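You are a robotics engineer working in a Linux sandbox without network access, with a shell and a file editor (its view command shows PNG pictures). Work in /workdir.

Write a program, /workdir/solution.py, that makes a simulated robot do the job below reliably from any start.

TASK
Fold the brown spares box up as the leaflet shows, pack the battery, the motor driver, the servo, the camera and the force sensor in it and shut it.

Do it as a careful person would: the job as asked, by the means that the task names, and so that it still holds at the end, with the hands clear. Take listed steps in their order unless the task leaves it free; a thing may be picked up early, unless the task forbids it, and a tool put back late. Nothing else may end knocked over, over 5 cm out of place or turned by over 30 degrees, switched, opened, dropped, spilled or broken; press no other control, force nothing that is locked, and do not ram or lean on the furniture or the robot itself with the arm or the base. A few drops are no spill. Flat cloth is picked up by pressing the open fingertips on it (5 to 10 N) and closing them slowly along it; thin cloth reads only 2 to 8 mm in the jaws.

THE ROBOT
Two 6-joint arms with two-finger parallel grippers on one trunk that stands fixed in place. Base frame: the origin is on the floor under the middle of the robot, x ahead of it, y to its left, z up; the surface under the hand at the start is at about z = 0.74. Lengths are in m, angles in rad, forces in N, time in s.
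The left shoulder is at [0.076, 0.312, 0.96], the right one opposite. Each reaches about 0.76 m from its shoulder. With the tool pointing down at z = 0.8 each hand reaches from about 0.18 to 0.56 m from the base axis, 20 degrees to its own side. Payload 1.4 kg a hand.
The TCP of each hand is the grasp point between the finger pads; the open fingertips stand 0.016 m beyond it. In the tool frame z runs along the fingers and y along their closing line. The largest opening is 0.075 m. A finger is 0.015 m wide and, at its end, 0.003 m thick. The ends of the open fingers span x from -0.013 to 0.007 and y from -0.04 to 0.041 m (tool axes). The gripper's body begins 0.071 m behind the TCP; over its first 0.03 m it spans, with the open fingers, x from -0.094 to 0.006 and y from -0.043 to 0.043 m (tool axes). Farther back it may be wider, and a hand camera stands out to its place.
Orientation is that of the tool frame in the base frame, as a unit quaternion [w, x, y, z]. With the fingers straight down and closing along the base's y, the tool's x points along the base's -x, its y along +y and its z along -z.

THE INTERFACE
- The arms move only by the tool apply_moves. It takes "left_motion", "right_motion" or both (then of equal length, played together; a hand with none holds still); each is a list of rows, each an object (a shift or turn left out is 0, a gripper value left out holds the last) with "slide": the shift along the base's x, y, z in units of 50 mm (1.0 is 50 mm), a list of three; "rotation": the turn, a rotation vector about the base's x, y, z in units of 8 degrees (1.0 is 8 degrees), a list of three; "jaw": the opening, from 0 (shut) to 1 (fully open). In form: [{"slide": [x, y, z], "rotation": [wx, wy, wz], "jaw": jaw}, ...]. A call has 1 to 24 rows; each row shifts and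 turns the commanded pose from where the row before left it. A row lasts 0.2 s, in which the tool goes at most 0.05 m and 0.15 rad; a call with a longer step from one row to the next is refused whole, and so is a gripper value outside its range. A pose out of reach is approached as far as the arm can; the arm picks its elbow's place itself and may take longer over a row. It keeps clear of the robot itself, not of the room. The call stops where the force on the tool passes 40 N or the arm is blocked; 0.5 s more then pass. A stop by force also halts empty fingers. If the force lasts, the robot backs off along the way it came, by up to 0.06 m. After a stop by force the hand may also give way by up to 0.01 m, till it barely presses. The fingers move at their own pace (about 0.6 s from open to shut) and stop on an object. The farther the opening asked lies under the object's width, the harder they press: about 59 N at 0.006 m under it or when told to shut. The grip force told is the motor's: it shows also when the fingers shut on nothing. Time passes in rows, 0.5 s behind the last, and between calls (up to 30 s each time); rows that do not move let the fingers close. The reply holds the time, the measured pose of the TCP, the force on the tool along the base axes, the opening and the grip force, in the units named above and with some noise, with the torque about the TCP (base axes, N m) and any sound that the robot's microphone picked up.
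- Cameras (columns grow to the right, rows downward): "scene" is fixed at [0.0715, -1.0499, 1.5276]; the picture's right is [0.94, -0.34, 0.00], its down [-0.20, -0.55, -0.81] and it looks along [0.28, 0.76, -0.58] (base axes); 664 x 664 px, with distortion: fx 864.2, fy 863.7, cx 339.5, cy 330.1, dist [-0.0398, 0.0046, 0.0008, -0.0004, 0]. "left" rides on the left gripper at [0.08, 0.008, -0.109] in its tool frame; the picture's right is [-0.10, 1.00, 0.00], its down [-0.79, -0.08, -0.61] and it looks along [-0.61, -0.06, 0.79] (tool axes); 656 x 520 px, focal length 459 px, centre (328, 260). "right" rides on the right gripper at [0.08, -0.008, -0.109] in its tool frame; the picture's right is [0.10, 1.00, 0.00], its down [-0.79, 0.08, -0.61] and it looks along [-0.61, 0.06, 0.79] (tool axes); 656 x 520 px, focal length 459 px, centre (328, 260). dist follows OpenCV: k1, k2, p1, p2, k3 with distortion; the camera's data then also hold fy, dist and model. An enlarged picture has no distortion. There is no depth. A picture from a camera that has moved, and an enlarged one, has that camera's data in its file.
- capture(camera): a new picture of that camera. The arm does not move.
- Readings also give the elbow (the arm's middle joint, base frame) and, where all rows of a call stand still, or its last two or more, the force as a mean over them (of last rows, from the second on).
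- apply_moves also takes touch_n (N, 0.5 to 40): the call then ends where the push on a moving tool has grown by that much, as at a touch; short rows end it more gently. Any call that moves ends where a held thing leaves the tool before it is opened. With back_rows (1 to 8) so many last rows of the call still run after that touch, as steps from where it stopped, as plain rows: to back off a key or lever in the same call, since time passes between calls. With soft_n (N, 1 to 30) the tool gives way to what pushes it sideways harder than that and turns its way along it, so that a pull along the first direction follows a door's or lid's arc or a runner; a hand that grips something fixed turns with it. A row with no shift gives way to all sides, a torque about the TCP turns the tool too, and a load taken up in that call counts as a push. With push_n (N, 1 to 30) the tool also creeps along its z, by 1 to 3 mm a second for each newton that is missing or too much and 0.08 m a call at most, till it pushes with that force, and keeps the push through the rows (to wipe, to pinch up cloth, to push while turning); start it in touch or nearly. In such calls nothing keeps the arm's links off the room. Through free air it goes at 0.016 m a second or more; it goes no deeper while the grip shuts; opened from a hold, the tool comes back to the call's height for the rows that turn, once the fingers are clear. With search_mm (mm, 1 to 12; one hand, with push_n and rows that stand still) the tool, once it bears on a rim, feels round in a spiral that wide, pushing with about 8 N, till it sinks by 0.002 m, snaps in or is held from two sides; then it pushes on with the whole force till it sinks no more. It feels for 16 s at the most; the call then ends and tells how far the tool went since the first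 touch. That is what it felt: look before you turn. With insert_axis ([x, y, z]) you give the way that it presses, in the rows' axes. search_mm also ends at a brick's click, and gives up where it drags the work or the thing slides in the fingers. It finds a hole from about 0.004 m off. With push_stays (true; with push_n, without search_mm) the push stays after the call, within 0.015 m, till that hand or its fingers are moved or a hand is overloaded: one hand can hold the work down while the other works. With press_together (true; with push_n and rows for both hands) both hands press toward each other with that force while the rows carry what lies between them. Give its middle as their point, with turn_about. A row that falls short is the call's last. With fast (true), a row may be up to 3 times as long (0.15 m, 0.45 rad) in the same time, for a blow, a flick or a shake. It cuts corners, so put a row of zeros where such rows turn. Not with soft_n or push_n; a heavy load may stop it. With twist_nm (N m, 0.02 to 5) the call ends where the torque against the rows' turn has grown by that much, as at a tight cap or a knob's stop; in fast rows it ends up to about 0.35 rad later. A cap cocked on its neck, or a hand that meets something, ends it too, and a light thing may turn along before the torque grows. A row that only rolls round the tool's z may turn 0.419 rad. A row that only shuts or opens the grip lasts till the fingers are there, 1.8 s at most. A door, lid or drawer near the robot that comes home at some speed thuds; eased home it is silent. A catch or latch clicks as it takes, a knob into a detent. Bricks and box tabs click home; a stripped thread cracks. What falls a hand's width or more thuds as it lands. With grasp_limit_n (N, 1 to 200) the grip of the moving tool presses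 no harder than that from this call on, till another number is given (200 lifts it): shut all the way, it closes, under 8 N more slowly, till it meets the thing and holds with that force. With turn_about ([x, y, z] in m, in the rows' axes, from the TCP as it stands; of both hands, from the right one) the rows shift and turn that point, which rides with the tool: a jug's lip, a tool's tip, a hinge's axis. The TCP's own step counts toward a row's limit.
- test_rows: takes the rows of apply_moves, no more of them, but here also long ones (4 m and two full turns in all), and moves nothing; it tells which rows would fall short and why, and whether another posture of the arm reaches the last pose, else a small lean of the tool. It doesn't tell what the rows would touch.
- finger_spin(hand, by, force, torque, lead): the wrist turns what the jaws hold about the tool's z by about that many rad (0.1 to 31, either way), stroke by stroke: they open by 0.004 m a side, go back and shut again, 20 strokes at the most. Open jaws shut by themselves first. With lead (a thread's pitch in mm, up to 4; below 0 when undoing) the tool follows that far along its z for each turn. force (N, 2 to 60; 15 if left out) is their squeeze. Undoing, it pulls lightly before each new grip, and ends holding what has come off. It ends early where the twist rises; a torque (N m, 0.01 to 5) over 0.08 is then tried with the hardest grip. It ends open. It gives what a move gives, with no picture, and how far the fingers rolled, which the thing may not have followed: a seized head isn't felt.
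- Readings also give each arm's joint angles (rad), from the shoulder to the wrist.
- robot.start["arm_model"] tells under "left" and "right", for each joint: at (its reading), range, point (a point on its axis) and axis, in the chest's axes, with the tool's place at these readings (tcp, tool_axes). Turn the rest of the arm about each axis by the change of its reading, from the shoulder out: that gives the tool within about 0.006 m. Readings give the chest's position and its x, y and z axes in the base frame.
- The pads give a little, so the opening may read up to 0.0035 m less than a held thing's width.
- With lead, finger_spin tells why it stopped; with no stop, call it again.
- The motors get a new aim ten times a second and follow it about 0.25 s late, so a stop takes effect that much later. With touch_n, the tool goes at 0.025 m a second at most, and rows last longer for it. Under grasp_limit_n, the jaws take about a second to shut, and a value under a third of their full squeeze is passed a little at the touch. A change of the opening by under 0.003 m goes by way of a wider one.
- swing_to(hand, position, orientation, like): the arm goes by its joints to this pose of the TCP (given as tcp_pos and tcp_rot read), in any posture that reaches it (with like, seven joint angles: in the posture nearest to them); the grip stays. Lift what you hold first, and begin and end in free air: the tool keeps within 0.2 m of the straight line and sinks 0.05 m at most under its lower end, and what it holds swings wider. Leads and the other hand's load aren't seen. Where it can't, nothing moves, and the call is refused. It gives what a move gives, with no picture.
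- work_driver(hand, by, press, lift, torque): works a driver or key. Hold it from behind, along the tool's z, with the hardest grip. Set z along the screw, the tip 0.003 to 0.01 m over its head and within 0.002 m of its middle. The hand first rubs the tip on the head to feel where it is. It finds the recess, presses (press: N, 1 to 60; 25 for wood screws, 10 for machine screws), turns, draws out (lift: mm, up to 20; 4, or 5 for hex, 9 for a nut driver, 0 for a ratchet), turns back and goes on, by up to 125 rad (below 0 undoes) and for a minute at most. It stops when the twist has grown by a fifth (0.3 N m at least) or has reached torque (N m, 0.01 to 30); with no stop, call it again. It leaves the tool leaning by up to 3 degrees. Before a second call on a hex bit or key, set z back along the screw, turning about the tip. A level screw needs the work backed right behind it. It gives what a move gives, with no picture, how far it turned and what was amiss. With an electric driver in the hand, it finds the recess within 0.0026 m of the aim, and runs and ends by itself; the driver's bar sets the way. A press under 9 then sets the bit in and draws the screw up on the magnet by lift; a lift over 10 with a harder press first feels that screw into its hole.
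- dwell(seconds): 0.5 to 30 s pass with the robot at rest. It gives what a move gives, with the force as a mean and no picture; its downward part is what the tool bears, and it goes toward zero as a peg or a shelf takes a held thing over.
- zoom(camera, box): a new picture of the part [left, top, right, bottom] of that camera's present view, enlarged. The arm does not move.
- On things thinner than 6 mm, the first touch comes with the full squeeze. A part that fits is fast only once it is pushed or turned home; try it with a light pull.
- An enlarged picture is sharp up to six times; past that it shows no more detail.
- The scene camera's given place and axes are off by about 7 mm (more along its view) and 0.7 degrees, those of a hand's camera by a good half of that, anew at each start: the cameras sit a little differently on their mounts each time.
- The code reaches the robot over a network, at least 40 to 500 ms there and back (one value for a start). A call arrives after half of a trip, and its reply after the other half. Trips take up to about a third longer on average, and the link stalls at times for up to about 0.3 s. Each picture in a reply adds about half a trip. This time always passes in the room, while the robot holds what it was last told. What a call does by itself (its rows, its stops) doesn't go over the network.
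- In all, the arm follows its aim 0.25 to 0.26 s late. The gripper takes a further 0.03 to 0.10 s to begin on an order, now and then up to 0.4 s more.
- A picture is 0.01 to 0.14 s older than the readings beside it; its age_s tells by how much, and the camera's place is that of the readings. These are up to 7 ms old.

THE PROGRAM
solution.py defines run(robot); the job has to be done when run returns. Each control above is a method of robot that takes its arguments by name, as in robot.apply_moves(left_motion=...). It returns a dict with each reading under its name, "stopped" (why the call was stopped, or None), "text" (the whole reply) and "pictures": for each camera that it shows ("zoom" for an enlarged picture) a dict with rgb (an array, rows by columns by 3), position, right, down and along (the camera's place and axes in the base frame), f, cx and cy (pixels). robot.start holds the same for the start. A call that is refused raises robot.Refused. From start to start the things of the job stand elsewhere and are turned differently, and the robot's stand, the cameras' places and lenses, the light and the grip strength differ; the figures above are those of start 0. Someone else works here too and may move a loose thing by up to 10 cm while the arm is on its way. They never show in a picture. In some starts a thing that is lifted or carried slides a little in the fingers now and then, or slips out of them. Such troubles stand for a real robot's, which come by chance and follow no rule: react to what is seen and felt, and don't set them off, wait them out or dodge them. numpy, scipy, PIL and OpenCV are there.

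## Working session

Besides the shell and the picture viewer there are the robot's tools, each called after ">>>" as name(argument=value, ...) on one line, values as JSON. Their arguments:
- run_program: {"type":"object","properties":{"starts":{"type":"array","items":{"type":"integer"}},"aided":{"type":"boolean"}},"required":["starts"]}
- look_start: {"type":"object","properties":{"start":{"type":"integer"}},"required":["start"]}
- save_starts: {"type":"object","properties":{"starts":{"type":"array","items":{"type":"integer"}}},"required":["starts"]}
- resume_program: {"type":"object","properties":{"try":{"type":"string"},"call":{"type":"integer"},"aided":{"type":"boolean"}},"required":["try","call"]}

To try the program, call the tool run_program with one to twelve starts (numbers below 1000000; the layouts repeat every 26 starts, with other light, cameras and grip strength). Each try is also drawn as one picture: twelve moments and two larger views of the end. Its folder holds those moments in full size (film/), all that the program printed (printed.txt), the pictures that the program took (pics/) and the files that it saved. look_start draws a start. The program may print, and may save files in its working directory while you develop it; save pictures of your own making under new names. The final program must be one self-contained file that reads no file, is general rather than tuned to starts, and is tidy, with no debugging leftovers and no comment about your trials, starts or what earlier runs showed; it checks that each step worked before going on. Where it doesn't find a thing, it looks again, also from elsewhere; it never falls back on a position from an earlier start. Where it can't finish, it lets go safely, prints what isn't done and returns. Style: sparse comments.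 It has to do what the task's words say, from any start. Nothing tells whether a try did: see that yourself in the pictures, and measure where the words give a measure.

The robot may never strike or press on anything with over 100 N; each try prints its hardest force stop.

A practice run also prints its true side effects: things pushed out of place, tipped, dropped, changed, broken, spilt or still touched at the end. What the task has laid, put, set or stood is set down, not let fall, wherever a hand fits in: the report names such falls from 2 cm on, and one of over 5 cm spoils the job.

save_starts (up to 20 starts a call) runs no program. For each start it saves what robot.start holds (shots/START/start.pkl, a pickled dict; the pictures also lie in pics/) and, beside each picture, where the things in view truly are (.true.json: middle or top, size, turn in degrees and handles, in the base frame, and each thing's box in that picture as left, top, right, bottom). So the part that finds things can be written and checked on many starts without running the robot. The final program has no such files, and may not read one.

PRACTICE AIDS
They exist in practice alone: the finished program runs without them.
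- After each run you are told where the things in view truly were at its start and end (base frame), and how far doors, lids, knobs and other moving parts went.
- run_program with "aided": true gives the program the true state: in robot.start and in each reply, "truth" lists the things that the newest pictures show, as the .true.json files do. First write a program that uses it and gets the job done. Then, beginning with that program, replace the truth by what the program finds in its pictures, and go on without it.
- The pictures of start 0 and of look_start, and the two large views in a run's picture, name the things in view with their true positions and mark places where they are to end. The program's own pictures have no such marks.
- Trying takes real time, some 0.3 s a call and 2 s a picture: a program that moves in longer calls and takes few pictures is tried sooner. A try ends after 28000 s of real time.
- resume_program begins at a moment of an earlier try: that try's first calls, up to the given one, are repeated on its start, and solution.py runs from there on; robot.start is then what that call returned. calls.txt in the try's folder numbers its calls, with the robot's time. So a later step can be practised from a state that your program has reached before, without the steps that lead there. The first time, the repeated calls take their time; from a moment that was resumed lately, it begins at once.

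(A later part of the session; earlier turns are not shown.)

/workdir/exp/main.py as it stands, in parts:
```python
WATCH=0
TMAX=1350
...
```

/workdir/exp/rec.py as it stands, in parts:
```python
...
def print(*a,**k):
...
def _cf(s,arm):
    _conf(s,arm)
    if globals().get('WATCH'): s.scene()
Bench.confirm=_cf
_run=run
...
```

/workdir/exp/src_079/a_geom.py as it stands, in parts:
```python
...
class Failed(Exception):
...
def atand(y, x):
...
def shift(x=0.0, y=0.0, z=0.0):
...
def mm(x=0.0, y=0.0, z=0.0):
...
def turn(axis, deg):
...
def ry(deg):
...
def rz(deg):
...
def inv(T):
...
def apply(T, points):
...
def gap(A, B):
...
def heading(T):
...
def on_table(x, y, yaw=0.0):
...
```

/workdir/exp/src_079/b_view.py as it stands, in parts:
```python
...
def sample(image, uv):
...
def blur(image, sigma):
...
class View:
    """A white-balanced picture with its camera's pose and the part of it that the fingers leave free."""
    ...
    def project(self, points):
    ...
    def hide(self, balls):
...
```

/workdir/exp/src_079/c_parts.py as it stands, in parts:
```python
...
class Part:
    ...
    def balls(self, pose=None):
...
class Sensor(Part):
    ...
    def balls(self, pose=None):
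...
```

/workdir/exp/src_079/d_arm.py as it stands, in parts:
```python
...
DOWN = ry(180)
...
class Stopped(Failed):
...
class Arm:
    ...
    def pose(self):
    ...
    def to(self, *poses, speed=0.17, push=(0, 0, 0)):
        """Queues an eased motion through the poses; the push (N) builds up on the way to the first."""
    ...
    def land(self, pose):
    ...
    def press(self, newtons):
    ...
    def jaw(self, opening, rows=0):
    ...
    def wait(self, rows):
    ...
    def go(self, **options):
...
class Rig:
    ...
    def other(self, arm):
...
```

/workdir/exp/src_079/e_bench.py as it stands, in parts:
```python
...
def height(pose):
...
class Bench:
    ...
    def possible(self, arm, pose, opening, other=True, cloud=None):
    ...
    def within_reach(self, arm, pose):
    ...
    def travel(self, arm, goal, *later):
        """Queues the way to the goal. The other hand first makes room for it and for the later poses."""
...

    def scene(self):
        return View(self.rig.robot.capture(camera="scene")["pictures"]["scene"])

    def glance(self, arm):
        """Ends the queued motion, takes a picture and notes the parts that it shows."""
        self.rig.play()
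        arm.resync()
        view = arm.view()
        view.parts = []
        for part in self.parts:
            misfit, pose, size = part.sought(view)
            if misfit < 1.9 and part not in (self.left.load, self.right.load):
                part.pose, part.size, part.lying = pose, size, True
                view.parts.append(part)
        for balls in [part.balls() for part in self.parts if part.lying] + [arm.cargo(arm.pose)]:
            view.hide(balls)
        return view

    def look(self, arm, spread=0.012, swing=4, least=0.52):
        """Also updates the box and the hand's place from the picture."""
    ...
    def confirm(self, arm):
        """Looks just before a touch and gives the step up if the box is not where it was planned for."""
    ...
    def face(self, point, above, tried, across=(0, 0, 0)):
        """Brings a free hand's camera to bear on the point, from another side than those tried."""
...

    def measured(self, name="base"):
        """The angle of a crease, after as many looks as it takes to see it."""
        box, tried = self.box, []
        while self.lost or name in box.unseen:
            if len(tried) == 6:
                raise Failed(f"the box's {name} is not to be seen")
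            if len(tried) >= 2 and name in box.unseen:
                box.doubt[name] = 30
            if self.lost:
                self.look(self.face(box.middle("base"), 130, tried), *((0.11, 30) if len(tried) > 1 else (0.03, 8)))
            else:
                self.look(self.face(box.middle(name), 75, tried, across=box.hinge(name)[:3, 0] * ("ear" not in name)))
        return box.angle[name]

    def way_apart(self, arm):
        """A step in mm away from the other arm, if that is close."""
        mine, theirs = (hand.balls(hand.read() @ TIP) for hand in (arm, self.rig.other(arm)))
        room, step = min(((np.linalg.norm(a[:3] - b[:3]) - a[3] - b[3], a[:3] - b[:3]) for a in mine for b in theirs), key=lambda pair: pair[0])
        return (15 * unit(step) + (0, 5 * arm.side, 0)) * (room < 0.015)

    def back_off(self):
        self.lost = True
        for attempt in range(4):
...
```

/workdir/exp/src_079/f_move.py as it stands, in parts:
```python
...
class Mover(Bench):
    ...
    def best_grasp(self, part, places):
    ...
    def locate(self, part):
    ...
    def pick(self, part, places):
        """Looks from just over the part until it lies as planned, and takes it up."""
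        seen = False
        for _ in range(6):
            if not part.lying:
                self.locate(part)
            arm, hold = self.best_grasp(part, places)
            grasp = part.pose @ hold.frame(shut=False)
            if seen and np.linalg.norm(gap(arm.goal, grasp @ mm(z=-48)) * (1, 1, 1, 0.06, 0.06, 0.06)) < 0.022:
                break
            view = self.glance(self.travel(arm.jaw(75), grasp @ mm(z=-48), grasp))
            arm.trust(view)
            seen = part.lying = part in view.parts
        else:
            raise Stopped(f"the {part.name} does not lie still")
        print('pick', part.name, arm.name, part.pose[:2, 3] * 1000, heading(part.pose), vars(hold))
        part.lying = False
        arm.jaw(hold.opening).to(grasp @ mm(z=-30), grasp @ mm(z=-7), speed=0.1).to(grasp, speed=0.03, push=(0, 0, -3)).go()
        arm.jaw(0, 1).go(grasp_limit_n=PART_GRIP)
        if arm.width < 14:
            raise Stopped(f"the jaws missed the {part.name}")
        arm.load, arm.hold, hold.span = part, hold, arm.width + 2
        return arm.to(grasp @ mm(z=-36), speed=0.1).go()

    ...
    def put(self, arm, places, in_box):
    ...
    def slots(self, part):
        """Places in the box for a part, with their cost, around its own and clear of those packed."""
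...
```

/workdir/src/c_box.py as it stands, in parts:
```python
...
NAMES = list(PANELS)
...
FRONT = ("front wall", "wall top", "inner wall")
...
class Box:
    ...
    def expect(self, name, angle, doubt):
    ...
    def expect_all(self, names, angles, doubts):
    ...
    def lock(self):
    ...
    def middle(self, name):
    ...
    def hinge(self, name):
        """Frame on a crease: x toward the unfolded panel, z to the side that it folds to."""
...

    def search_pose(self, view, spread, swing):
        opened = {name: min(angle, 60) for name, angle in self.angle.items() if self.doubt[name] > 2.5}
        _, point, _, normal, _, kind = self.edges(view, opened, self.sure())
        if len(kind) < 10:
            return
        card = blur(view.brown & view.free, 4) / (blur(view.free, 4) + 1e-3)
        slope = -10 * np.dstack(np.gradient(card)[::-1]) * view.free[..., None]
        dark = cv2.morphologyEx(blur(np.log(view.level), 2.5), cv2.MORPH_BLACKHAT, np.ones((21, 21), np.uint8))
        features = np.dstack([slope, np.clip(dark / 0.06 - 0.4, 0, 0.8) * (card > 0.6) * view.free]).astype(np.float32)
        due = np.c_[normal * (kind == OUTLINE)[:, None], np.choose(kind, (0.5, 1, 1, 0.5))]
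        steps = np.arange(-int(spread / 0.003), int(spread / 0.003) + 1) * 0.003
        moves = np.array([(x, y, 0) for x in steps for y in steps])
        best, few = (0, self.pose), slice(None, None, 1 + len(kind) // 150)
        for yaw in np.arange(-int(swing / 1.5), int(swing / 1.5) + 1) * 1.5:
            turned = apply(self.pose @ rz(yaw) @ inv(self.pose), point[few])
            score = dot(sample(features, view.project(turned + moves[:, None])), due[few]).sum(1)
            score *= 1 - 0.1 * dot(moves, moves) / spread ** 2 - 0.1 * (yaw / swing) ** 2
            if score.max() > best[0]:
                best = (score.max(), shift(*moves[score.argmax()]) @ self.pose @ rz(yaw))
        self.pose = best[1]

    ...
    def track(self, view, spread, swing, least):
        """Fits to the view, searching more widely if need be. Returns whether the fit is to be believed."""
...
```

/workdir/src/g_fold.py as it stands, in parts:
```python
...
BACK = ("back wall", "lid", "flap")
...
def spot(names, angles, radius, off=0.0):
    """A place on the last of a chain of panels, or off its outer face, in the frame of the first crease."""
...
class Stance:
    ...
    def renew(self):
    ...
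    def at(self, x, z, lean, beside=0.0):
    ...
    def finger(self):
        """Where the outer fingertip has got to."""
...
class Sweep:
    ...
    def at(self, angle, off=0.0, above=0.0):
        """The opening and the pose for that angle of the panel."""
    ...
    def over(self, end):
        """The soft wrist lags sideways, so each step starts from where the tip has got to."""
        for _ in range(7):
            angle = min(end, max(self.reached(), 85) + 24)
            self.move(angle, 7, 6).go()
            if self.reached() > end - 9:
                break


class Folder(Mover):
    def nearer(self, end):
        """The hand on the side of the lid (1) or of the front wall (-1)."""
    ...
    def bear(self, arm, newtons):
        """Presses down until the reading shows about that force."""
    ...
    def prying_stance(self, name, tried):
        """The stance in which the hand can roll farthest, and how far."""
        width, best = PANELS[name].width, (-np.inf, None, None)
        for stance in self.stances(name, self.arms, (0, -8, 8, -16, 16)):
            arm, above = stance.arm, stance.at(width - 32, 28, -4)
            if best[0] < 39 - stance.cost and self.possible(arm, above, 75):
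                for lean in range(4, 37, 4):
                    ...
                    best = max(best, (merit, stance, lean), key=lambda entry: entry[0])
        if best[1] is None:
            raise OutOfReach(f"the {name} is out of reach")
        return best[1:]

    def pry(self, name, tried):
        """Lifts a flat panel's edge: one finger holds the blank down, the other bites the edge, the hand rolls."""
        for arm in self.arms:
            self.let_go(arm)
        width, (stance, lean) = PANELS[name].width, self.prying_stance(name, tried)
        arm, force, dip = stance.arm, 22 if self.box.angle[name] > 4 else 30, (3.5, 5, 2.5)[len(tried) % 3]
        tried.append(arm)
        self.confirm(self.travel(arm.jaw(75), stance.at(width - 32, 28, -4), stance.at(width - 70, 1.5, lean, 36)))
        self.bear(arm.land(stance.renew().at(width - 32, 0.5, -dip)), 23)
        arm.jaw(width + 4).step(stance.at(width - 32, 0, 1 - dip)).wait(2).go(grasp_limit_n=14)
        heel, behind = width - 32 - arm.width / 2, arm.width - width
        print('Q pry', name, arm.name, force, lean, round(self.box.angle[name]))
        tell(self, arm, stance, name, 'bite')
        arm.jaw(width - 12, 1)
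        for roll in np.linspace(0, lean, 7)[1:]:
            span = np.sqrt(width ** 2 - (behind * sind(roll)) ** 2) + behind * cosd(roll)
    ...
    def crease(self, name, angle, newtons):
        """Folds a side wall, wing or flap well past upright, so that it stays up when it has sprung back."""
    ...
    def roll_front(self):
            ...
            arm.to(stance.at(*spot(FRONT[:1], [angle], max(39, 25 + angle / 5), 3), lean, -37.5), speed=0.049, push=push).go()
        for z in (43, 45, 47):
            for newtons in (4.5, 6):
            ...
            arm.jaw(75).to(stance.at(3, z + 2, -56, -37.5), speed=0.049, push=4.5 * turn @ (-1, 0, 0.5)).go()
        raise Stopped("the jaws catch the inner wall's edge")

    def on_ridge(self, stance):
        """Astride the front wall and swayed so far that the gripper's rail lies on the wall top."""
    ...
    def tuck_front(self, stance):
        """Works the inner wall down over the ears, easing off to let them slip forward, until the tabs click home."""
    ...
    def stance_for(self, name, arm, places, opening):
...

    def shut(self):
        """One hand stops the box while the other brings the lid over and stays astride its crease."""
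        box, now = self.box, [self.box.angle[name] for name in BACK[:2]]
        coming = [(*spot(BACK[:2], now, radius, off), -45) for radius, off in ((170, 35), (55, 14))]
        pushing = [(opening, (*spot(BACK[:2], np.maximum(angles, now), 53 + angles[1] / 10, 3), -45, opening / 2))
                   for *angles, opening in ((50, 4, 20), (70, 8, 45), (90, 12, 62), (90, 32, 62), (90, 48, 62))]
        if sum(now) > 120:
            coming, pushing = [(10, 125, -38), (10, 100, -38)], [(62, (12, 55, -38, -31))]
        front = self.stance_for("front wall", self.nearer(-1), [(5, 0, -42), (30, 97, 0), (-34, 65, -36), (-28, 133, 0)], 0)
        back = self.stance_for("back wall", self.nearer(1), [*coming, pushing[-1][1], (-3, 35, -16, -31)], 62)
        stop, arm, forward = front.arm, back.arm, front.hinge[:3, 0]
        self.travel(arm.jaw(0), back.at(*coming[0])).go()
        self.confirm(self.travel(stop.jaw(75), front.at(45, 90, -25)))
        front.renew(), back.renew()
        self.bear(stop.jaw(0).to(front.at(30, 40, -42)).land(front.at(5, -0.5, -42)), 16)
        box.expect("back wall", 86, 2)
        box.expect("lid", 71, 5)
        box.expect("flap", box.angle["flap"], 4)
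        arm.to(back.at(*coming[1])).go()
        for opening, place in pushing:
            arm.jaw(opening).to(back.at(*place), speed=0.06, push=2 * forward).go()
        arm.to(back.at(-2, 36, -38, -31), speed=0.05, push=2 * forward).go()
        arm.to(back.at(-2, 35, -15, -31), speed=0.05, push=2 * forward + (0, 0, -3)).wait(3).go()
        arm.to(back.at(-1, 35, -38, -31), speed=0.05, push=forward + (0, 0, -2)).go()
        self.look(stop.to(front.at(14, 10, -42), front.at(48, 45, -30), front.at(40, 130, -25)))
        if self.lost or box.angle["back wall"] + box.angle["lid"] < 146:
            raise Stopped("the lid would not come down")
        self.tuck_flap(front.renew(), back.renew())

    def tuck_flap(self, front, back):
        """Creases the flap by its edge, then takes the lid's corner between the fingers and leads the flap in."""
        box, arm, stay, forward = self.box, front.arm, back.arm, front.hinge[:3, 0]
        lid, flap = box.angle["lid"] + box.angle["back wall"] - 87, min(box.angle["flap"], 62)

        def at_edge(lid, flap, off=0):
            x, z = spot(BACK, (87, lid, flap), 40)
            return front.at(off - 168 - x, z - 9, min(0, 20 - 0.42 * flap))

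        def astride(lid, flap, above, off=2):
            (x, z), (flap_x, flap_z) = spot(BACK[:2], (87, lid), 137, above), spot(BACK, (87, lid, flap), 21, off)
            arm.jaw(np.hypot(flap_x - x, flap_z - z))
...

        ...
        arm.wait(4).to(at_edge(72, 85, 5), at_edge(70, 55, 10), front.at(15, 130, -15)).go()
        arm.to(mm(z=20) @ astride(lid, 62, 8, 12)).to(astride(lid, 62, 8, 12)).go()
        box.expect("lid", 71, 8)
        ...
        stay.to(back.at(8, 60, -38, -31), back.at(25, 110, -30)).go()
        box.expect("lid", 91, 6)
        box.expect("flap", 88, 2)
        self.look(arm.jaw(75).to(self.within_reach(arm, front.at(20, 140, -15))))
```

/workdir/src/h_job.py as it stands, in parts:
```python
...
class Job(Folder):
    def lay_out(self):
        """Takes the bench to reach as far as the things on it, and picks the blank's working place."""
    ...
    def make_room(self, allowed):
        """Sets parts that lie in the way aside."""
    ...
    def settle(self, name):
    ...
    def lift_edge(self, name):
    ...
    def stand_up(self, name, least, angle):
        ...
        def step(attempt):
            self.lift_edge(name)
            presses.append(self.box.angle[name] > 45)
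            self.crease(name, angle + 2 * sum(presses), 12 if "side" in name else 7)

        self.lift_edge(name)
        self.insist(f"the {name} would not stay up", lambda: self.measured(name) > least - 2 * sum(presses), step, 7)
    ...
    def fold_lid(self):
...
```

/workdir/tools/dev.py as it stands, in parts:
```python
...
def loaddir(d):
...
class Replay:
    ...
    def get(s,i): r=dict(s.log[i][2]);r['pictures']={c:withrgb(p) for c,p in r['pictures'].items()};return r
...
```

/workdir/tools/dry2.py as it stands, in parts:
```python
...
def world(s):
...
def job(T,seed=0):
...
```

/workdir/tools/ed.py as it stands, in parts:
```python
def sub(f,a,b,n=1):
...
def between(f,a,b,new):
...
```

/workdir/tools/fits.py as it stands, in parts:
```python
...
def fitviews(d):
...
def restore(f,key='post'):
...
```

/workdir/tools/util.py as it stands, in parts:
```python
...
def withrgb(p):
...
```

```bash
cd /workdir && ./py - <<'E'
import sys;sys.path.insert(0,'tools')
from ed import *
g='g_fold.py'
between(g,"        for z in (43, 45, 47):","        raise Stopped(\"the jaws catch the inner wall's edge\")\n\n","""        for z in (44, 46, 48):
            for newtons in (4.5, 6.5):
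                arm.jaw(75).to(stance.at(3, z, -56, -37.5), speed=0.049, push=newtons * turn @ (-1, 0, 0.5)).wait(1).go()
                if stance.finger()[0] < 5:
                    break
            for _ in range(3):
                # Under this limit the jaws shut slowly; the hand follows so that the outer finger stays put.
                arm.jaw(42).to(stance.at(3, z, -56, -max(42, arm.width - 13) / 2), speed=0.008, push=-4 * turn[:, 0]).wait(1).go(grasp_limit_n=12)
                if arm.width < 47:
                    return self.tuck_front(stance)
""")
between(g,"    def shut(self):","    def tuck_flap",'''    def shut(self):
        box, now = self.box, [self.box.angle[name] for name in BACK[:2]]

        def on_lid(wall, lid, radius, off, opening=0):
            return opening, (*spot(BACK[:2], np.maximum((wall, lid), now), radius, off), -45, opening / 2)

        if now[1] < 25:
            way = [on_lid(0, 0, 172, 38), on_lid(0, 0, 140, 12), on_lid(52, 4, 132, 3), on_lid(66, 8, 110, 3), on_lid(70, 8, 56, 3, 45),
                   on_lid(90, 12, 54, 3, 62), on_lid(90, 32, 52, 3, 62)]
        else:
            # A lid that is creased already is pushed at its root, or its wings would come down on the ears.
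            way = [on_lid(0, 0, 60, 50), on_lid(0, 0, 10, 10), on_lid(75, 0, 10, 3, 20), (34, (9, 38, -45, -17))]
        way.append((62, (12, 36, -45, -31)))
        front = self.stance_for("front wall", self.nearer(-1), [(5, 0, -42), (30, 97, 0), (-34, 65, -36), (-28, 133, 0)], 0)
        back = self.stance_for("back wall", self.nearer(1), [*(place for _, place in way), (-3, 35, -16, -31)], 62)
        stop, arm = front.arm, back.arm
        self.travel(arm.jaw(0), back.at(*way[0][1])).go()
        self.confirm(self.travel(stop.jaw(75), front.at(45, 90, -25)))
        try:
            self.bring_lid(front.renew(), back.renew(), way[1:])
            self.tuck_flap(front.renew(), back.renew())
        except Stopped:
            # The lid springs back, so the hand has to leave the way it came.
            box.expect_all(BACK, (47, 45, box.angle["flap"]), (4, 20, 15))
            stop.jaw(stop.width + 15, 1).to(self.within_reach(stop, front.at(45, max(height(stop.goal), 90), -25)), speed=0.1)
            arm.to(back.at(50, 70, -45), speed=0.1).jaw(0).to(self.within_reach(arm, back.at(205, 110, -45))).go()
            raise

    def bring_lid(self, front, back, way):
        """One hand stops the box while the other brings the lid over, eases the wings in and stays astride the crease."""
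        box, stop, arm, forward = self.box, front.arm, back.arm, front.hinge[:3, 0]
        self.bear(stop.jaw(0).to(front.at(30, 40, -42)).land(front.at(5, -0.5, -42)), 16)
        box.expect_all(BACK, (87, 71, box.angle["flap"]), (2, 6, 4))
        for opening, place in way:
            arm.jaw(opening).to(back.at(*place), speed=0.06, push=2 * forward).go()
        arm.to(back.at(-2, 35, -38, -31), speed=0.05, push=2 * forward).go()
        arm.to(back.at(-2, 35, -15, -31), speed=0.05, push=2 * forward + (0, 0, -3)).wait(3).go()
        arm.to(back.at(-1, 35, -38, -31), speed=0.05, push=forward + (0, 0, -2)).go()
        self.look(stop.to(front.at(14, 10, -42), front.at(48, 45, -30), front.at(40, 130, -25)))
        if self.lost or box.angle["back wall"] + box.angle["lid"] < 146:
            raise Stopped("the lid would not come down")

''')
sub(g,"""        arm.to(mm(z=20) @ astride(lid, 62, 8, 12))""","""        lid = min(lid, 77)
        arm.to(mm(z=20) @ astride(lid, 62, 8, 12))""")
sub(g,"""        box.expect("lid", 91, 6)
        box.expect("flap", 88, 2)
""","""        box.expect_all(BACK[1:], (91, 88), (6, 2))
""")
between('e_bench.py',"    def measured(self","    def way_apart",'''    def measured(self, name="base"):
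        """The angle of a crease, after as many looks as it takes to see it."""
        box, tried = self.box, []
        while self.lost or name in box.unseen and len(tried) < 5:
            if len(tried) == 7:
                raise Failed("the box is not to be seen")
            if len(tried) >= 2 and name in box.unseen:
                box.doubt[name] = 30
            if self.lost:
                self.find_again(self.face(box.middle("base"), 130, tried), 0.52 - 0.03 * max(0, len(tried) - 2))
            else:
                self.look(self.face(box.middle(name), 75, tried, across=box.hinge(name)[:3, 0] * ("ear" not in name)))
        box.unseen.discard(name)
        return box.angle[name]

    def find_again(self, arm, least):
        view = self.look(arm, 0.03, 8, least)
        if self.lost:
            self.box.place_roughly([view, View(self.rig.robot.capture(camera="scene")["pictures"]["scene"])])
            self.lost = not self.box.track(view, 0.03, 8, 0.62)

''')
between('e_bench.py',"    def scene(self)","    def glance","")
sub('c_box.py',"    def search_pose(self",'''    def place_roughly(self, views):
        """Shifts and turns the box to where the views show the most card."""
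        cloud, steps = apply(inv(self.pose), self.cloud()[::4]), np.arange(-0.18, 0.185, 0.012)
        moves, best = np.array([(x, y, 0) for x in steps for y in steps]), (0, self.pose)
        votes = [blur(view.free * np.where(view.brown, 1, -1.0 * (view.level > 90)), 3) for view in views]
        for yaw in range(-40, 41, 4):
            points = apply(self.pose @ rz(yaw), cloud) + moves[:, None]
            score = sum(sample(vote, view.project(points)).mean(1) for vote, view in zip(votes, views))
            score -= 0.3 * np.linalg.norm(moves, axis=1) + abs(yaw) / 1000
            if score.max() > best[0]:
                best = (score.max(), shift(*moves[score.argmax()]) @ self.pose @ rz(yaw))
        self.pose = best[1]

    def search_pose(self''')
f='f_move.py'
sub(f,"""        if best[1] is None:
            raise Failed(f"the {part.name} is out of reach")
        return best[1:]
""",'''        return best[1:]

    def draw_in(self, part):
        """Slides a part that cannot be gripped where it lies to a handier place, under the shut fingertips."""
        x, y, _ = part.pose[:3, 3]
        arm, part.lying = self.left if y > 0 else self.right, False
        out = (x - 0.06, y - 0.3 * arm.side)
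        top = on_table(x, y, atand(*out[::-1])) @ mm(-4, 0, part.size[2])
        end = top @ shift(np.clip(0.42 - np.hypot(*out), -0.1, 0.1))
        grips = [ry(-lean) @ rz(turned) @ DOWN for lean in (0, -25, 30, 44, 50, 56, 60) for turned in (90, -90)]
        grips = [grip for grip in grips if all(self.possible(arm, place @ grip, 0) for place in (top, mm(z=20) @ top, end))]
        if not grips:
            raise Failed(f"the {part.name} is out of reach")
        self.travel(arm.jaw(0), mm(z=20) @ top @ grips[0]).land(top @ grips[0]).press(6).go()
        part.pose = end @ inv(top) @ part.pose
        arm.to(end @ grips[0], speed=0.05, push=arm.push).to(mm(z=60) @ arm.goal).go()
''')
sub(f,"""            arm, hold = self.best_grasp(part, places)
""","""            arm, hold = self.best_grasp(part, places)
            if arm is None:
                self.draw_in(part)
                continue
""")
sub(f,"for _ in range(6):\n            if not part.lying","for _ in range(7):\n            if not part.lying")
sub('h_job.py',"""            self.lift_edge(name)
            presses.append""","""            self.lift_edge(name)
            if attempt > 1 and self.box.angle[name] < 22:
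                self.pry(name, [])
                self.lift_edge(name)
            presses.append""")
sub('/workdir/exp/rec.py',"    if globals().get('WATCH'): s.scene()\n","")
E
cat tools/dry2.py; cat mk; cat py; sed -n 1,12p tools/dev.py 2>/dev/null || ls
```

```text
# whole-job kinematic dry run on a known layout
from dry import *
import builtins
def world(s):
    S=pickle.load(open('/workdir/set.pkl','rb'))[s];return S['T']
def job(T,seed=0):
    b=make(Job,*T['brown spares box']['centre'][:2],T['brown spares box']['yaw'],seed)
    for p in b.parts: p.pose=on_table(*T[p.name]['centre'][:2],T[p.name]['yaw']);p.lying=True
    return b
class V: pass
def glance(s,arm):
    s.rig.play();v=V();v.parts=[p for p in s.parts if p not in(s.left.load,s.right.load)]
    for p in v.parts: p.lying=True
    return v
def look(s,arm,*a,**k):
    v=glance(s,arm);v.parts=[];s.box.unseen.clear();s.lost=False;return v
Bench.glance=glance;Bench.look=look;Arm.trust=lambda s,v:None
Box.mismatch=lambda s,v:0
_w=Arm.width
_bg=Mover.best_grasp
def bg(s,part,places):
    t=time.time();arm,h=_bg(s,part,places);arm.fake=h.span;CPU.append(time.time()-t);return arm,h
Mover.best_grasp=bg;CPU=[]
_put=Mover.put
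def put(s,arm,*a): _put(s,arm,*a);arm.fake=0
Mover.put=put
Arm.width=property(lambda s:max(getattr(s,'fake',0)-2,_w.fget(s)))
_r=Folder.roll_front
def r(s):
    _r(s);s.box.lock()
Folder.roll_front=r
_pry=Folder.pry
def pry(s,name,tried): _pry(s,name,tried);s.box.angle[name]=max(15,s.box.angle[name])
Folder.pry=pry
_rt=Bench.route
def rt(s,arm,goal):
    t=time.time();l,w=_rt(s,arm,goal)
    c=min(s.clearance(arm,p,cloud=s.box.cloud()) for p in w)
    if l>0 or c<0: print(f'  route {arm.name} lack {l*1e3:.0f} clear {c*1e3:.0f} cpu {time.time()-t:.1f}',np.round((inv(s.box.pose)@goal)[:3,3]*1e3))
    return l,w
Bench.route=rt
if __name__=='__main__':
  for n in map(int,sys.argv[2:]):
    print('=== layout',n);b=job(world(n));b.edge=[.23,.33,.33,.28,.18,.23,.28,.23,.23,.18,.28,.28,.18][n];t=time.time();CPU.clear();R=b.rig.robot
    try:
        b.lay_out();b.make_room(0.005);print('room',b.room(np.array([p.pose[:3,3] for p in b.parts])).round(3),[p.pose[:2,3].round(2).tolist() for p in b.parts],R.t)
        if sys.argv[1]=='all': b.fold_tray();b.fold_lid()
        else:
            b.settle();b.box.lock();b.box.angle.update({'left back ear':90,'right back ear':90,'left wing':95,'right wing':95,'flap':37,'back wall':36})
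        t1=R.t;b.fill();t2=R.t;print([((inv(b.box.pose)@p.pose)[:2,3]*1e3).round().tolist()+[round(heading(inv(b.box.pose)@p.pose))] for p in b.parts]);b.close();b.retire()
        print('sim',round(t1),round(t2-t1),round(R.t-t2),'cpu',round(time.time()-t),'plan',np.round(max(CPU),1))
    except Failed as e: print('FAILED',e)
#!/bin/bash
# mk NAME [RUNDIRPREFIX:CALL ...]
cat src/[a-y]_*.py exp/$1.py exp/rec.py > solution.py
shift
[ -n "$1" ] && python3 - "$@" <<'P' >> solution.py
import pickle,glob,base64,sys
out=[]
for a in sys.argv[1:]:
    r,c=a.split(':');c=int(c);d=glob.glob(f'runs/{r}')[0]
    S=pickle.load(open(d+'/states.pkl','rb'));L=pickle.load(open(d+'/log.pkl','rb'))
    out.append((a,c,base64.b64encode(S[c])))
print('_SAVED=',out)
P
python3 -m py_compile solution.py
#!/bin/bash
PYTHONPATH=$PYTHONPATH:/workdir/tools python3 "${@:--}"
import sys; sys.path.insert(0,'/workdir/tools')
from util import *
exec(''.join(open(f).read() for f in sorted(glob.glob('/workdir/src/[a-z]_*.py'))))
exec(open('/workdir/exp/main.py').read())
def overlay(box,view,scale=1.0):
    im=cv2.resize(np.clip(view.rgb*np.where(view.free,1.15,0.7)[...,None],0,255).astype(np.uint8)[:,:,::-1],None,fx=scale,fy=scale).copy()
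    o,p,uv,n,band,backed=box.edges(view)
    if len(o):
        c=box.contrast(view,uv,n,band,backed,2).max(1)
        for q,k,b in zip(uv,c,backed): cv2.circle(im,tuple(((q*scale-.5)*8).astype(int)),10,((0,255,0) if not b else (255,200,0)) if k>0.13 else (0,0,255),-1,cv2.LINE_AA,3)
    return im
def grid(ims,cols,f='/workdir/v/a.png'):
```

```bash
cd /workdir && sed -i 's/arm.fake=h.span;CPU/arm and setattr(arm,"fake",h.span);CPU/' tools/dry2.py && (timeout 560 ./py tools/dry2.py all 1 5 > /tmp/d1.txt 2>&1 &) ; ./py - <<'E'
from fits import *
import time
for d,ns in (('runs/079_start26',(192,197,200,203,205)),('runs/079_start33',(444,))):
    F={}
    for f in fitviews(d): F.setdefault(f['n'],f)
    L=pickle.load(open(d+'/log.pkl','rb'))
    for n in ns:
        b,v=restore(F[n],'pre');b.unseen={k for k in NAMES if b.doubt[k]>2.5}
        if '26' in d: b.expect_all(FRONT,(48,4,56),(6,.1,8))
        t=time.time();p0=b.pose;b.place_roughly([v]);p1=b.pose;t=time.time()-t
        ok=b.track(v,.03,8,.62)
        print(n,*[f'{p[0,3]*1e3:.0f},{p[1,3]*1e3:.0f},{heading(p):.0f}' for p in (p0,p1,b.pose)],ok,np.round(v.score,2),round(t,2),[round(b.angle[k]) for k in FRONT])
E
ls runs | awk -F_ '{print $1}' | uniq | tail -12 | while read r; do d=$(ls -d runs/${r}_* | head -1); echo $r $(ls $d/pics | grep -c scene); done | tr '\n' ';'
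```

```text
192 370,33,6 394,141,6 394,141,6 False [0.02 3.  ] 0.68 [48, 4, 56]
197 370,33,6 394,141,10 392,138,12 True [0.88 3.  ] 0.67 [50, 4, 56]
200 370,33,6 394,141,10 388,148,12 True [0.91 1.  ] 0.68 [46, 4, 69]
203 370,33,6 406,105,6 391,139,11 True [0.8 3. ] 0.65 [51, 4, 52]
205 370,33,6 358,141,22 392,144,12 True [0.71 3.  ] 0.66 [50, 4, 55]
444 376,-7,1 472,161,-15 472,161,-15 False [0.46 3.  ] 0.65 [90, 79, 100]
068 4;069 4;070 2;071 0;072 0;073 2;074 36;075 50;076 110;077 2;078 2;079 2;ls: cannot access 'runs/071_start10/pics': No such file or directory
```

```bash
cd /workdir && ./py - <<'E'
from fits import *
rng=np.random.default_rng(0)
for d in ('runs/076_start0','runs/076_start3','runs/076_start5'):
    L=loaddir(d);F={f['n']:f for f in fitviews(d)}
    ns=[i for i,(n,kw,r) in enumerate(L) if n=='capture' and kw.get('camera')=='scene' and i-1 in F]
    o=[]
    for i in ns[::max(1,len(ns)//7)]+ns[-1:]:
        b,v=restore(F[i-1]);p0=b.pose;sc=View(withrgb(L[i][2]['pictures']['scene']))
        a=rng.uniform(0,6.3);b.pose=shift(.1*np.cos(a),.1*np.sin(a))@p0@rz(rng.uniform(-20,20));p1=b.pose
        r=[]
        for vs in ([v,sc],[sc]):
            b.pose=p1;b.place_roughly(vs);g=gap(p0,b.pose);r.append(f'{np.hypot(*g[:2])*1e3:.0f}/{np.degrees(g[5]):.0f}')
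        o.append(f'{i}:'+'|'.join(r))
    print(d,*o)
E
cat /tmp/d1.txt | grep -v "^Q\|^pick\|^packed" | cut -c1-130
```

```text
runs/076_start0 36:33/-5|29/-1 88:26/1|26/1 156:21/1|28/1 238:23/1|33/1 303:24/-3|29/1 374:31/-4|31/-4 429:33/-3|33/-3 492:24/-1|36/-1 524:30/-2|30/-2
runs/076_start3 26:20/1|20/1 54:16/-11|16/-11 90:8/2|28/-2 121:20/-1|20/-1 154:16/-1|20/-1 194:13/-2|23/-2 243:12/-0|12/-0 311:18/1|23/1 358:12/0|12/0
runs/076_start5 26:18/-0|18/-0 73:17/-2|35/-6 126:59/-3|164/-7 182:35/-2|35/-2 247:28/-0|60/-0 337:25/-3|25/-3 390:59/-11|59/-11 451:135/-10|135/-6 455:15/-2|24/-2
```

```bash
cd /workdir && ./py - <<'E'
import sys;sys.path.insert(0,'tools')
from ed import *
sub('e_bench.py',"""            self.box.place_roughly([view, View(self.rig.robot.capture(camera="scene")["pictures"]["scene"])])
            self.lost = not self.box.track(view, 0.03, 8, 0.62)
""","""            scene = View(self.rig.robot.capture(camera="scene")["pictures"]["scene"])
            scene.hide(np.concatenate([hand.balls(hand.pose) for hand in self.arms]) + (0, 0, 0, 0.01))
            self.box.place_roughly([view, view, scene])
            self.lost = not self.box.track(view, 0.04, 8, 0.62)
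""")
E
(timeout 500 ./py tools/dry2.py all 2 7 > /tmp/d2.txt 2>&1 &) ; sleep 100; cat /tmp/d1.txt | grep -v "^Q pry\|^pick\|^packed\|route" | tr '\n' ';' | cut -c1-3000
```

```text
=== layout 1;site 0.33 [416.  80.] [-4.1252 77.1728 25.1893 -6.3852  5.5604] [ 515.  478.  658.  487.  411. -229.  488. -173.  635.  397.];room [-0.004  0.077  0.025  0.03   0.006] [[0.52, 0.48], [0.66, 0.49], [0.41, -0.23], [0.52, -0.2], [0.64, 0.4]] 24.0;hold left 70 0.038 6 4 75;Q sweep left side right 15 -4;hold right 28 0.036 5 15 75;Q sweep right side left 15 -4;hold left 1 0.127 1 -5 75;hold left 10 0.119 9 -16 None;hold right 3 0.132 4 7 75;hold right 0 0.115 0 -25 None;hold left 0 0.049 2 8 75;Q sweep front wall right 13 -4;REACH the hands cannot both reach the blank;hold left 0 0.040 4 21 0;hold right 1 0.047 3 28 75;Q sweep right wing left 15 -4;hold right 7 0.034 5 42 75;Q sweep left wing left 15 -4;hold right 1 0.034 1 20 75;Q sweep flap left 15 -4;hold right 12 0.035 8 15 75;[[31.0, 36.0, 0], [2.0, -28.0, 90], [-40.0, 31.0, 180], [46.0, -27.0, 90], [-48.0, -26.0, 180]];shut? 0 [];sim 578 116 74 cpu 47 plan 0.4;=== layout 5;site 0.23 [380.  70.] [ 53.363  116.0035   3.9165 -62.7199  19.56  ] [ 638.  213.  530.  430.  284. -336.  278. -207.  370.  374.];room [0.053 0.116 0.004 0.015 0.02 ] [[0.64, 0.21], [0.53, 0.43], [0.28, -0.34], [0.52, -0.33], [0.37, 0.37]] 20.200000000000003;hold left 70 0.038 6 4 75;Q sweep right side right 15 -4;hold right 28 0.036 5 14 75;Q sweep left side left 15 -4;hold right 0 0.093 0 3 75;hold right 0 0.142 0 -25 None;hold left 1 0.093 1 -5 75;hold left 10 0.068 9 -16 None;hold right 1 0.047 2 17 75;Q sweep front wall left 13 -4;hold right 1 0.039 4 28 0;hold left 3 0.034 3 13 75;Q sweep left wing right 15 -4;hold left 34 0.038 9 24 75;Q sweep right wing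 right 15 -16;hold left 24 0.040 4 12 75;Q sweep flap right 15 -4;hold left 7 0.044 6 11 75;[[35.0, 32.0, 180], [2.0, -28.0, 90], [-40.0, 35.0, 0], [50.0, -27.0, 180], [-48.0, -26.0, 180]];shut? 0 [];sim 525 113 71 cpu 39 plan 0.2;
```

```bash
cd /workdir && cat /tmp/d2.txt | grep -a "===\|REACH\|FAILED\|sim\|Error" | tr '\n' ';'; echo; ./py - <<'E' 2>&1 | grep -v "^Q\|^hold\|route\|^site"
from dry2 import *
_sw=Folder.sweep
def sw(s,name,*a):
    r=_sw(s,name,*a);B=inv(s.box.pose);h=s.rig.other(r.arm)
    print(name,'hold',((B@h.goal)[:2,3]*1e3).round(),h.opening,'lean',round(np.degrees(np.arccos(-h.goal[2,2]))),'at',((B@r.stance.at(0,0,0))[:2,3]*1e3).round(),round(r.give,2));return r
Folder.sweep=sw
for n in (0,1,4,5,6):
    b=job(world(n));b.edge=[.23,.33,.33,.28,.18,.23,.28][n];b.lay_out();b.make_room(0.005)
    b.settle();b.box.lock();b.box.angle.update({'left back ear':90,'right back ear':90});print(n);b.fold_lid()
for xy in ((.754,.404),(.78,.35),(.80,.35),(.82,.31),(.19,.45),(.2,-.2)):
    b=job(world(2));b.edge=.18;b.lay_out();p=b.parts[-1];p.pose=on_table(*xy)
    try:
        g=b.best_grasp(p,b.slots(p))[0];b.draw_in(p);print(xy,g and g.name,p.pose[:2,3].round(3),round(np.degrees(np.arccos(-b.left.goal[2,2]))))
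    except Failed as e: print(xy,e)
E
```

```text
=== layout 2;sim 561 114 73 cpu 30 plan 0.2;=== layout 7;sim 576 105 73 cpu 42 plan 0.3;
pick battery left [443. 382.] -148.0 {'turned': 180, 'span': np.float64(33.0), 'pitch': 0, 'sway': 0, 'opening': np.float64(57.0)}
pick force sensor left [426. 291.] -47.0 {'turned': 0, 'span': 44, 'pitch': 0, 'sway': 0, 'opening': 68}
Traceback (most recent call last):
  File "<stdin>", line 9, in <module>
TypeError: Job.settle() missing 1 required positional argument: 'name'
```

```bash
cd /workdir && cat > /tmp/t1.py <<'E'
from dry2 import *
_sw=Folder.sweep
def sw(s,name,*a):
    r=_sw(s,name,*a);B=inv(s.box.pose);h=s.rig.other(r.arm)
    print(name,'hold',((B@h.goal)[:2,3]*1e3).round(),h.opening,'lean',round(np.degrees(np.arccos(-h.goal[2,2]))),'at',((B@r.stance.at(0,0,0))[:2,3]*1e3).round(),round(r.give,2));return r
Folder.sweep=sw
for n in (0,1,4,5,6):
    b=job(world(n));b.edge=[.23,.33,.33,.28,.18,.23,.28][n];b.lay_out();b.make_room(0.005)
    b.settle('base');b.box.lock();b.box.angle.update({'left back ear':90,'right back ear':90});print(n);b.fold_lid()
for xy in ((.754,.404),(.78,.35),(.80,.35),(.82,.31),(.19,.45),(.2,-.2)):
    b=job(world(2));b.edge=.18;b.lay_out();p=b.parts[-1];p.pose=on_table(*xy)
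    try:
        g=b.best_grasp(p,b.slots(p))[0];b.draw_in(p);print(xy,g and g.name,p.pose[:2,3].round(3),round(np.degrees(np.arccos(-b.left.goal[2,2]))))
    except Failed as e: print(xy,e)
E
./py /tmp/t1.py 2>&1 | grep -v "^Q\|^hold\|route\|^site\|^pick\|^flap"
```

```text
0
right wing hold [-20. 185.] 75.0 lean 30 at [ 87. 205.] 1.01
left wing hold [ 55. 155.] 75.0 lean 30 at [-87. 205.] 1.07
1
right wing hold [-20. 185.] 75.0 lean 30 at [ 87. 205.] 1.01
left wing hold [20. 68.] 75.0 lean 15 at [-87. 205.] 1.53
4
right wing hold [-20. 185.] 75.0 lean 30 at [ 87. 205.] 1.01
left wing hold [ 55. 155.] 75.0 lean 30 at [-87. 205.] 1.07
5
left wing hold [ 55. 185.] 75.0 lean 15 at [-87. 205.] 1.01
right wing hold [-55. 155.] 75.0 lean 15 at [ 87. 205.] 1.07
6
right wing hold [-20. 185.] 75.0 lean 30 at [ 87. 205.] 1.01
left wing hold [ 55. 155.] 75.0 lean 30 at [-87. 205.] 1.07
(0.754, 0.404) None [0.655 0.389] 44
(0.78, 0.35) None [0.68  0.343] 50
(0.8, 0.35) None [0.7   0.343] 60
(0.82, 0.31) the force sensor is out of reach
(0.19, 0.45) the force sensor is out of reach
(0.2, -0.2) right [ 0.281 -0.142] 0
```

```bash
cd /workdir && sed -i 's/^TMAX=.*/TMAX=1280/' exp/main.py && cp exp/main.py exp/main2.py && cat >> exp/main2.py <<'E'
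_prep=Job.prepare
def _pr(s):
    _prep(s);p=s.parts[-1]
    if np.hypot(p.pose[0,3]-.06,abs(p.pose[1,3])-.3)>.59:
        print('DRAW',p.pose[:2,3]*1e3);s.draw_in(p);s.locate(p);print('DRAWN',p.pose[:2,3]*1e3)
Job.prepare=_pr
E
./mk main2 && cp -r src exp/src_080
```

```text
(no output)
```

>>> run_program(starts=[13,14,15,16,17,18,19,20,21,22,23,24], aided=true)

```text
start 13: the program ran to its end; ended at 251 s after 184 calls; force stops 0; side effects: none; picture: runs/080_start13/film.png
truly, at the start (base frame, m): brown spares box middle [0.413, -0.14, 0.741], turned 3.0 degrees; battery middle [0.288, 0.355, 0.749], turned -170.0 degrees; brown spares box inside top [0.413, -0.139, 0.743], turned 3.0 degrees; servo middle [0.541, -0.391, 0.75], turned -67.0 degrees; camera middle [0.256, -0.259, 0.75], turned -63.0 degrees; force sensor middle [0.534, 0.299, 0.749], turned -142.0 degrees; brown spares box left lid wing middle [0.295, 0.073, 0.741], turned to 0.0 degrees (shut 90.0, open 0.0); brown spares box left side middle [0.297, -0.147, 0.741], turned to 0.0 degrees (shut 90.0, open 0.0); brown spares box lid middle [0.401, 0.076, 0.741], turned to 0.0 degrees (shut 90.0, open 0.0); brown spares box front wall middle [0.419, -0.251, 0.741], turned to -0.0 degrees (shut 90.0, open 0.0); brown spares box left front ear middle [0.304, -0.259, 0.741], turned to -0.0 degrees (shut 90.0, open 0.0); brown spares box lid flap middle [0.395, 0.176, 0.741], turned to -0.0 degrees (shut 90.0, open 0.0); brown spares box wall top middle [0.421, -0.278, 0.741], turned to -0.0 degrees (shut 90.0, open 0.0); brown spares box left back ear middle [0.291, -0.037, 0.741], turned to 0.0 degrees (shut 90.0, open 0.0); brown spares box back wall middle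 [0.407, -0.03, 0.741], turned to -0.0 degrees (shut 90.0, open 0.0); brown spares box inner wall middle [0.422, -0.305, 0.741], turned to -0.0 degrees (shut 90.0, open 0.0)
truly, at the end (base frame, m): brown spares box middle [0.413, -0.14, 0.741], turned 3.0 degrees; battery middle [0.26, 0.45, 0.749], turned -180.0 degrees; brown spares box inside top [0.413, -0.139, 0.743], turned 3.0 degrees; motor driver middle [0.644, 0.354, 0.749], turned 126.0 degrees; servo middle [0.541, -0.391, 0.75], turned -67.0 degrees; camera middle [0.256, -0.259, 0.75], turned -63.0 degrees; force sensor middle [0.534, 0.299, 0.749], turned -142.0 degrees; brown spares box left front ear middle [0.304, -0.259, 0.741], turned to -0.0 degrees (shut 90.0, open 0.0); brown spares box inner wall middle [0.422, -0.305, 0.741], turned to -0.0 degrees (shut 90.0, open 0.0); brown spares box wall top middle [0.421, -0.278, 0.741], turned to -0.0 degrees (shut 90.0, open 0.0); brown spares box front wall middle [0.419, -0.251, 0.741], turned to -0.0 degrees (shut 90.0, open 0.0); brown spares box left side middle [0.297, -0.147, 0.741], turned to 0.0 degrees (shut 90.0, open 0.0); brown spares box lid flap middle [0.395, 0.176, 0.741], turned to -0.0 degrees (shut 90.0, open 0.0); brown spares box right front ear middle [0.534, -0.246, 0.741], turned to -0.0 degrees (shut 90.0, open 0.0); brown spares box left lid wing middle [0.295, 0.073, 0.741], turned to 0.0 degrees (shut 90.0, open 0.0); brown spares box lid middle [0.401, 0.076, 0.741], turned to 0.0 degrees (shut 90.0, open 0.0)
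truly, parts that move: brown spares box left lid wing turns from 90 (shut) to 0 (open) degrees: 0 at the start, 0 to 0 on the way, 0 at the end; brown spares box left side turns from 90 (shut) to 0 (open) degrees: 0 at the start, 0 to 0 on the way, 0 at the end; brown spares box lid turns from 90 (shut) to 0 (open) degrees: 0 at the start, 0 to 0 on the way, 0 at the end; brown spares box front wall turns from 90 (shut) to 0 (open) degrees: -0 at the start, -0 to -0 on the way, -0 at the end; brown spares box left front ear turns from 90 (shut) to 0 (open) degrees: -0 at the start, -0 to -0 on the way, -0 at the end; brown spares box lid flap turns from 90 (shut) to 0 (open) degrees: -0 at the start, -0 to -0 on the way, -0 at the end; brown spares box wall top turns from 90 (shut) to 0 (open) degrees: -0 at the start, -0 to -0 on the way, -0 at the end; brown spares box left back ear turns from 90 (shut) to 0 (open) degrees: 0 at the start, 0 to 0 on the way, 0 at the end

start 14: the program ran to its end; ended at 37 s after 20 calls; force stops 0; side effects: none; picture: runs/080_start14/film.png
truly, at the start (base frame, m): brown spares box middle [0.439, 0.014, 0.741], turned -2.0 degrees; battery middle [0.421, 0.41, 0.749], turned -134.0 degrees; brown spares box inside top [0.439, 0.015, 0.743], turned -2.0 degrees; motor driver middle [0.683, 0.3, 0.749], turned 123.0 degrees; servo middle [0.43, -0.288, 0.75], turned 95.0 degrees; camera middle [0.329, -0.22, 0.75], turned 164.0 degrees; force sensor middle [0.512, 0.43, 0.749], turned 26.0 degrees; brown spares box left front ear middle [0.32, -0.094, 0.741], turned to -0.0 degrees (shut 90.0, open 0.0); brown spares box left side middle [0.324, 0.018, 0.741], turned to 0.0 degrees (shut 90.0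, open 0.0); brown spares box front wall middle [0.435, -0.097, 0.741], turned to -0.0 degrees (shut 90.0, open 0.0); brown spares box wall top middle [0.434, -0.124, 0.741], turned to -0.0 degrees (shut 90.0, open 0.0); brown spares box inner wall middle [0.433, -0.151, 0.741], turned to 0.0 degrees (shut 90.0, open 0.0); brown spares box left back ear middle [0.328, 0.128, 0.741], turned to 0.0 degrees (shut 90.0, open 0.0); brown spares box right front ear middle [0.551, -0.103, 0.741], turned to -0.0 degrees (shut 90.0, open 0.0); brown spares box back wall middle [0.443, 0.124, 0.741], turned to -0.0 degrees (shut 90.0, open 0.0); brown spares box right side middle [0.555, 0.009, 0.741], turned to 0.0 degrees (shut 90.0, open 0.0)
truly, at the end (base frame, m): brown spares box middle [0.439, 0.014, 0.741], turned -2.0 degrees; battery middle [0.421, 0.41, 0.749], turned -134.0 degrees; brown spares box inside top [0.439, 0.015, 0.743], turned -2.0 degrees; motor driver middle [0.683, 0.3, 0.749], turned 123.0 degrees; servo middle [0.43, -0.288, 0.75], turned 95.0 degrees; camera middle [0.329, -0.22, 0.75], turned 164.0 degrees; force sensor middle [0.512, 0.43, 0.749], turned 26.0 degrees; brown spares box left lid wing middle [0.342, 0.237, 0.741], turned to 0.0 degrees (shut 90.0, open 0.0); brown spares box lid flap middle [0.451, 0.331, 0.741], turned to 0.0 degrees (shut 90.0, open 0.0); brown spares box lid middle [0.447, 0.23, 0.741], turned to 0.0 degrees (shut 90.0, open 0.0); brown spares box left back ear middle [0.328, 0.128, 0.741], turned to 0.0 degrees (shut 90.0, open 0.0); brown spares box inner wall middle [0.433, -0.151, 0.741], turned to 0.0 degrees (shut 90.0, open 0.0); brown spares box wall top middle [0.434, -0.124, 0.741], turned to -0.0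 degrees (shut 90.0, open 0.0); brown spares box back wall middle [0.443, 0.124, 0.741], turned to -0.0 degrees (shut 90.0, open 0.0); brown spares box right lid wing middle [0.553, 0.229, 0.741], turned to 0.0 degrees (shut 90.0, open 0.0); brown spares box front wall middle [0.435, -0.097, 0.741], turned to -0.0 degrees (shut 90.0, open 0.0)
truly, parts that move: brown spares box left front ear turns from 90 (shut) to 0 (open) degrees: -0 at the start, -0 to -0 on the way, -0 at the end; brown spares box left side turns from 90 (shut) to 0 (open) degrees: 0 at the start, 0 to 0 on the way, 0 at the end; brown spares box front wall turns from 90 (shut) to 0 (open) degrees: -0 at the start, -0 to -0 on the way, -0 at the end; brown spares box wall top turns from 90 (shut) to 0 (open) degrees: -0 at the start, -0 to -0 on the way, -0 at the end; brown spares box inner wall turns from 90 (shut) to 0 (open) degrees: 0 at the start, 0 to 0 on the way, 0 at the end; brown spares box left back ear turns from 90 (shut) to 0 (open) degrees: 0 at the start, 0 to 0 on the way, 0 at the end; brown spares box right front ear turns from 90 (shut) to 0 (open) degrees: -0 at the start, -0 to -0 on the way, -0 at the end; brown spares box back wall turns from 90 (shut) to 0 (open) degrees: -0 at the start, -0 to -0 on the way, -0 at the end

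start 15: the program ran to its end; ended at 1101 s after 421 calls; force stops 0; side effects: none; picture: runs/080_start15/film.png
truly, at the start (base frame, m): brown spares box middle [0.451, -0.12, 0.741], turned 11.0 degrees; battery middle [0.486, 0.326, 0.749], turned -126.0 degrees; brown spares box inside top [0.451, -0.118, 0.743], turned 11.0 degrees; motor driver middle [0.518, 0.244, 0.749], turned 60.0 degrees; servo middle [0.562, -0.354, 0.75], turned 102.0 degrees; camera middle [0.484, -0.401, 0.75], turned -113.0 degrees; force sensor middle [0.682, 0.232, 0.749], turned 113.0 degrees; brown spares box left side middle [0.337, -0.142, 0.741], turned to -0.0 degrees (shut 90.0, open 0.0); brown spares box left back ear middle [0.316, -0.034, 0.741], turned to 0.0 degrees (shut 90.0, open 0.0); brown spares box left front ear middle [0.359, -0.252, 0.741], turned to -0.0 degrees (shut 90.0, open 0.0); brown spares box back wall middle [0.43, -0.011, 0.741], turned to -0.0 degrees (shut 90.0, open 0.0); brown spares box front wall middle [0.472, -0.228, 0.741], turned to -0.0 degrees (shut 90.0, open 0.0); brown spares box wall top middle [0.477, -0.255, 0.741], turned to -0.0 degrees (shut 90.0, open 0.0); brown spares box left lid wing middle [0.305, 0.075, 0.741], turned to 0.0 degrees (shut 90.0, open 0.0); brown spares box inner wall middle [0.483, -0.282, 0.741], turned to -0.0 degrees (shut 90.0, open 0.0); brown spares box lid flap middle [0.39, 0.192, 0.741], turned to 0.0 degrees (shut 90.0, open 0.0)
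truly, at the end (base frame, m): brown spares box middle [0.411, -0.018, 0.741], turned 2.0 degrees; battery middle [0.446, 0.018, 0.752], turned -178.0 degrees; brown spares box inside top [0.411, -0.016, 0.743], turned 2.0 degrees; motor driver middle [0.416, -0.047, 0.752], turned 92.0 degrees; servo middle [0.367, 0.018, 0.753], turned 2.0 degrees; camera middle [0.461, -0.043, 0.753], turned -88.0 degrees; force sensor middle [0.365, -0.047, 0.752], turned -137.0 degrees; brown spares box left front ear middle [0.351, -0.103, 0.766], turned to 89.6 degrees (shut 90.0, open 0.0); brown spares box wall top middle [0.413, -0.102, 0.791], turned to 73.7 degrees (shut 90.0, open 0.0); brown spares box front wall middle [0.413, -0.105, 0.766], turned to 89.7 degrees (shut 90.0, open 0.0); brown spares box inner wall middle [0.413, -0.098, 0.768], turned to 105.1 degrees (shut 90.0, open 0.0); brown spares box lid flap middle [0.413, -0.093, 0.774], turned to 88.3 degrees (shut 90.0, open 0.0); brown spares box left back ear middle [0.344, 0.063, 0.766], turned to 89.5 degrees (shut 90.0, open 0.0); brown spares box back wall middle [0.408, 0.07, 0.766], turned to 87.3 degrees (shut 90.0, open 0.0); brown spares box right back ear middle [0.473, 0.067, 0.766], turned to 89.6 degrees (shut 90.0, open 0.0); brown spares box left side middle [0.319, -0.021, 0.766], turned to 89.0 degrees (shut 90.0, open 0.0)
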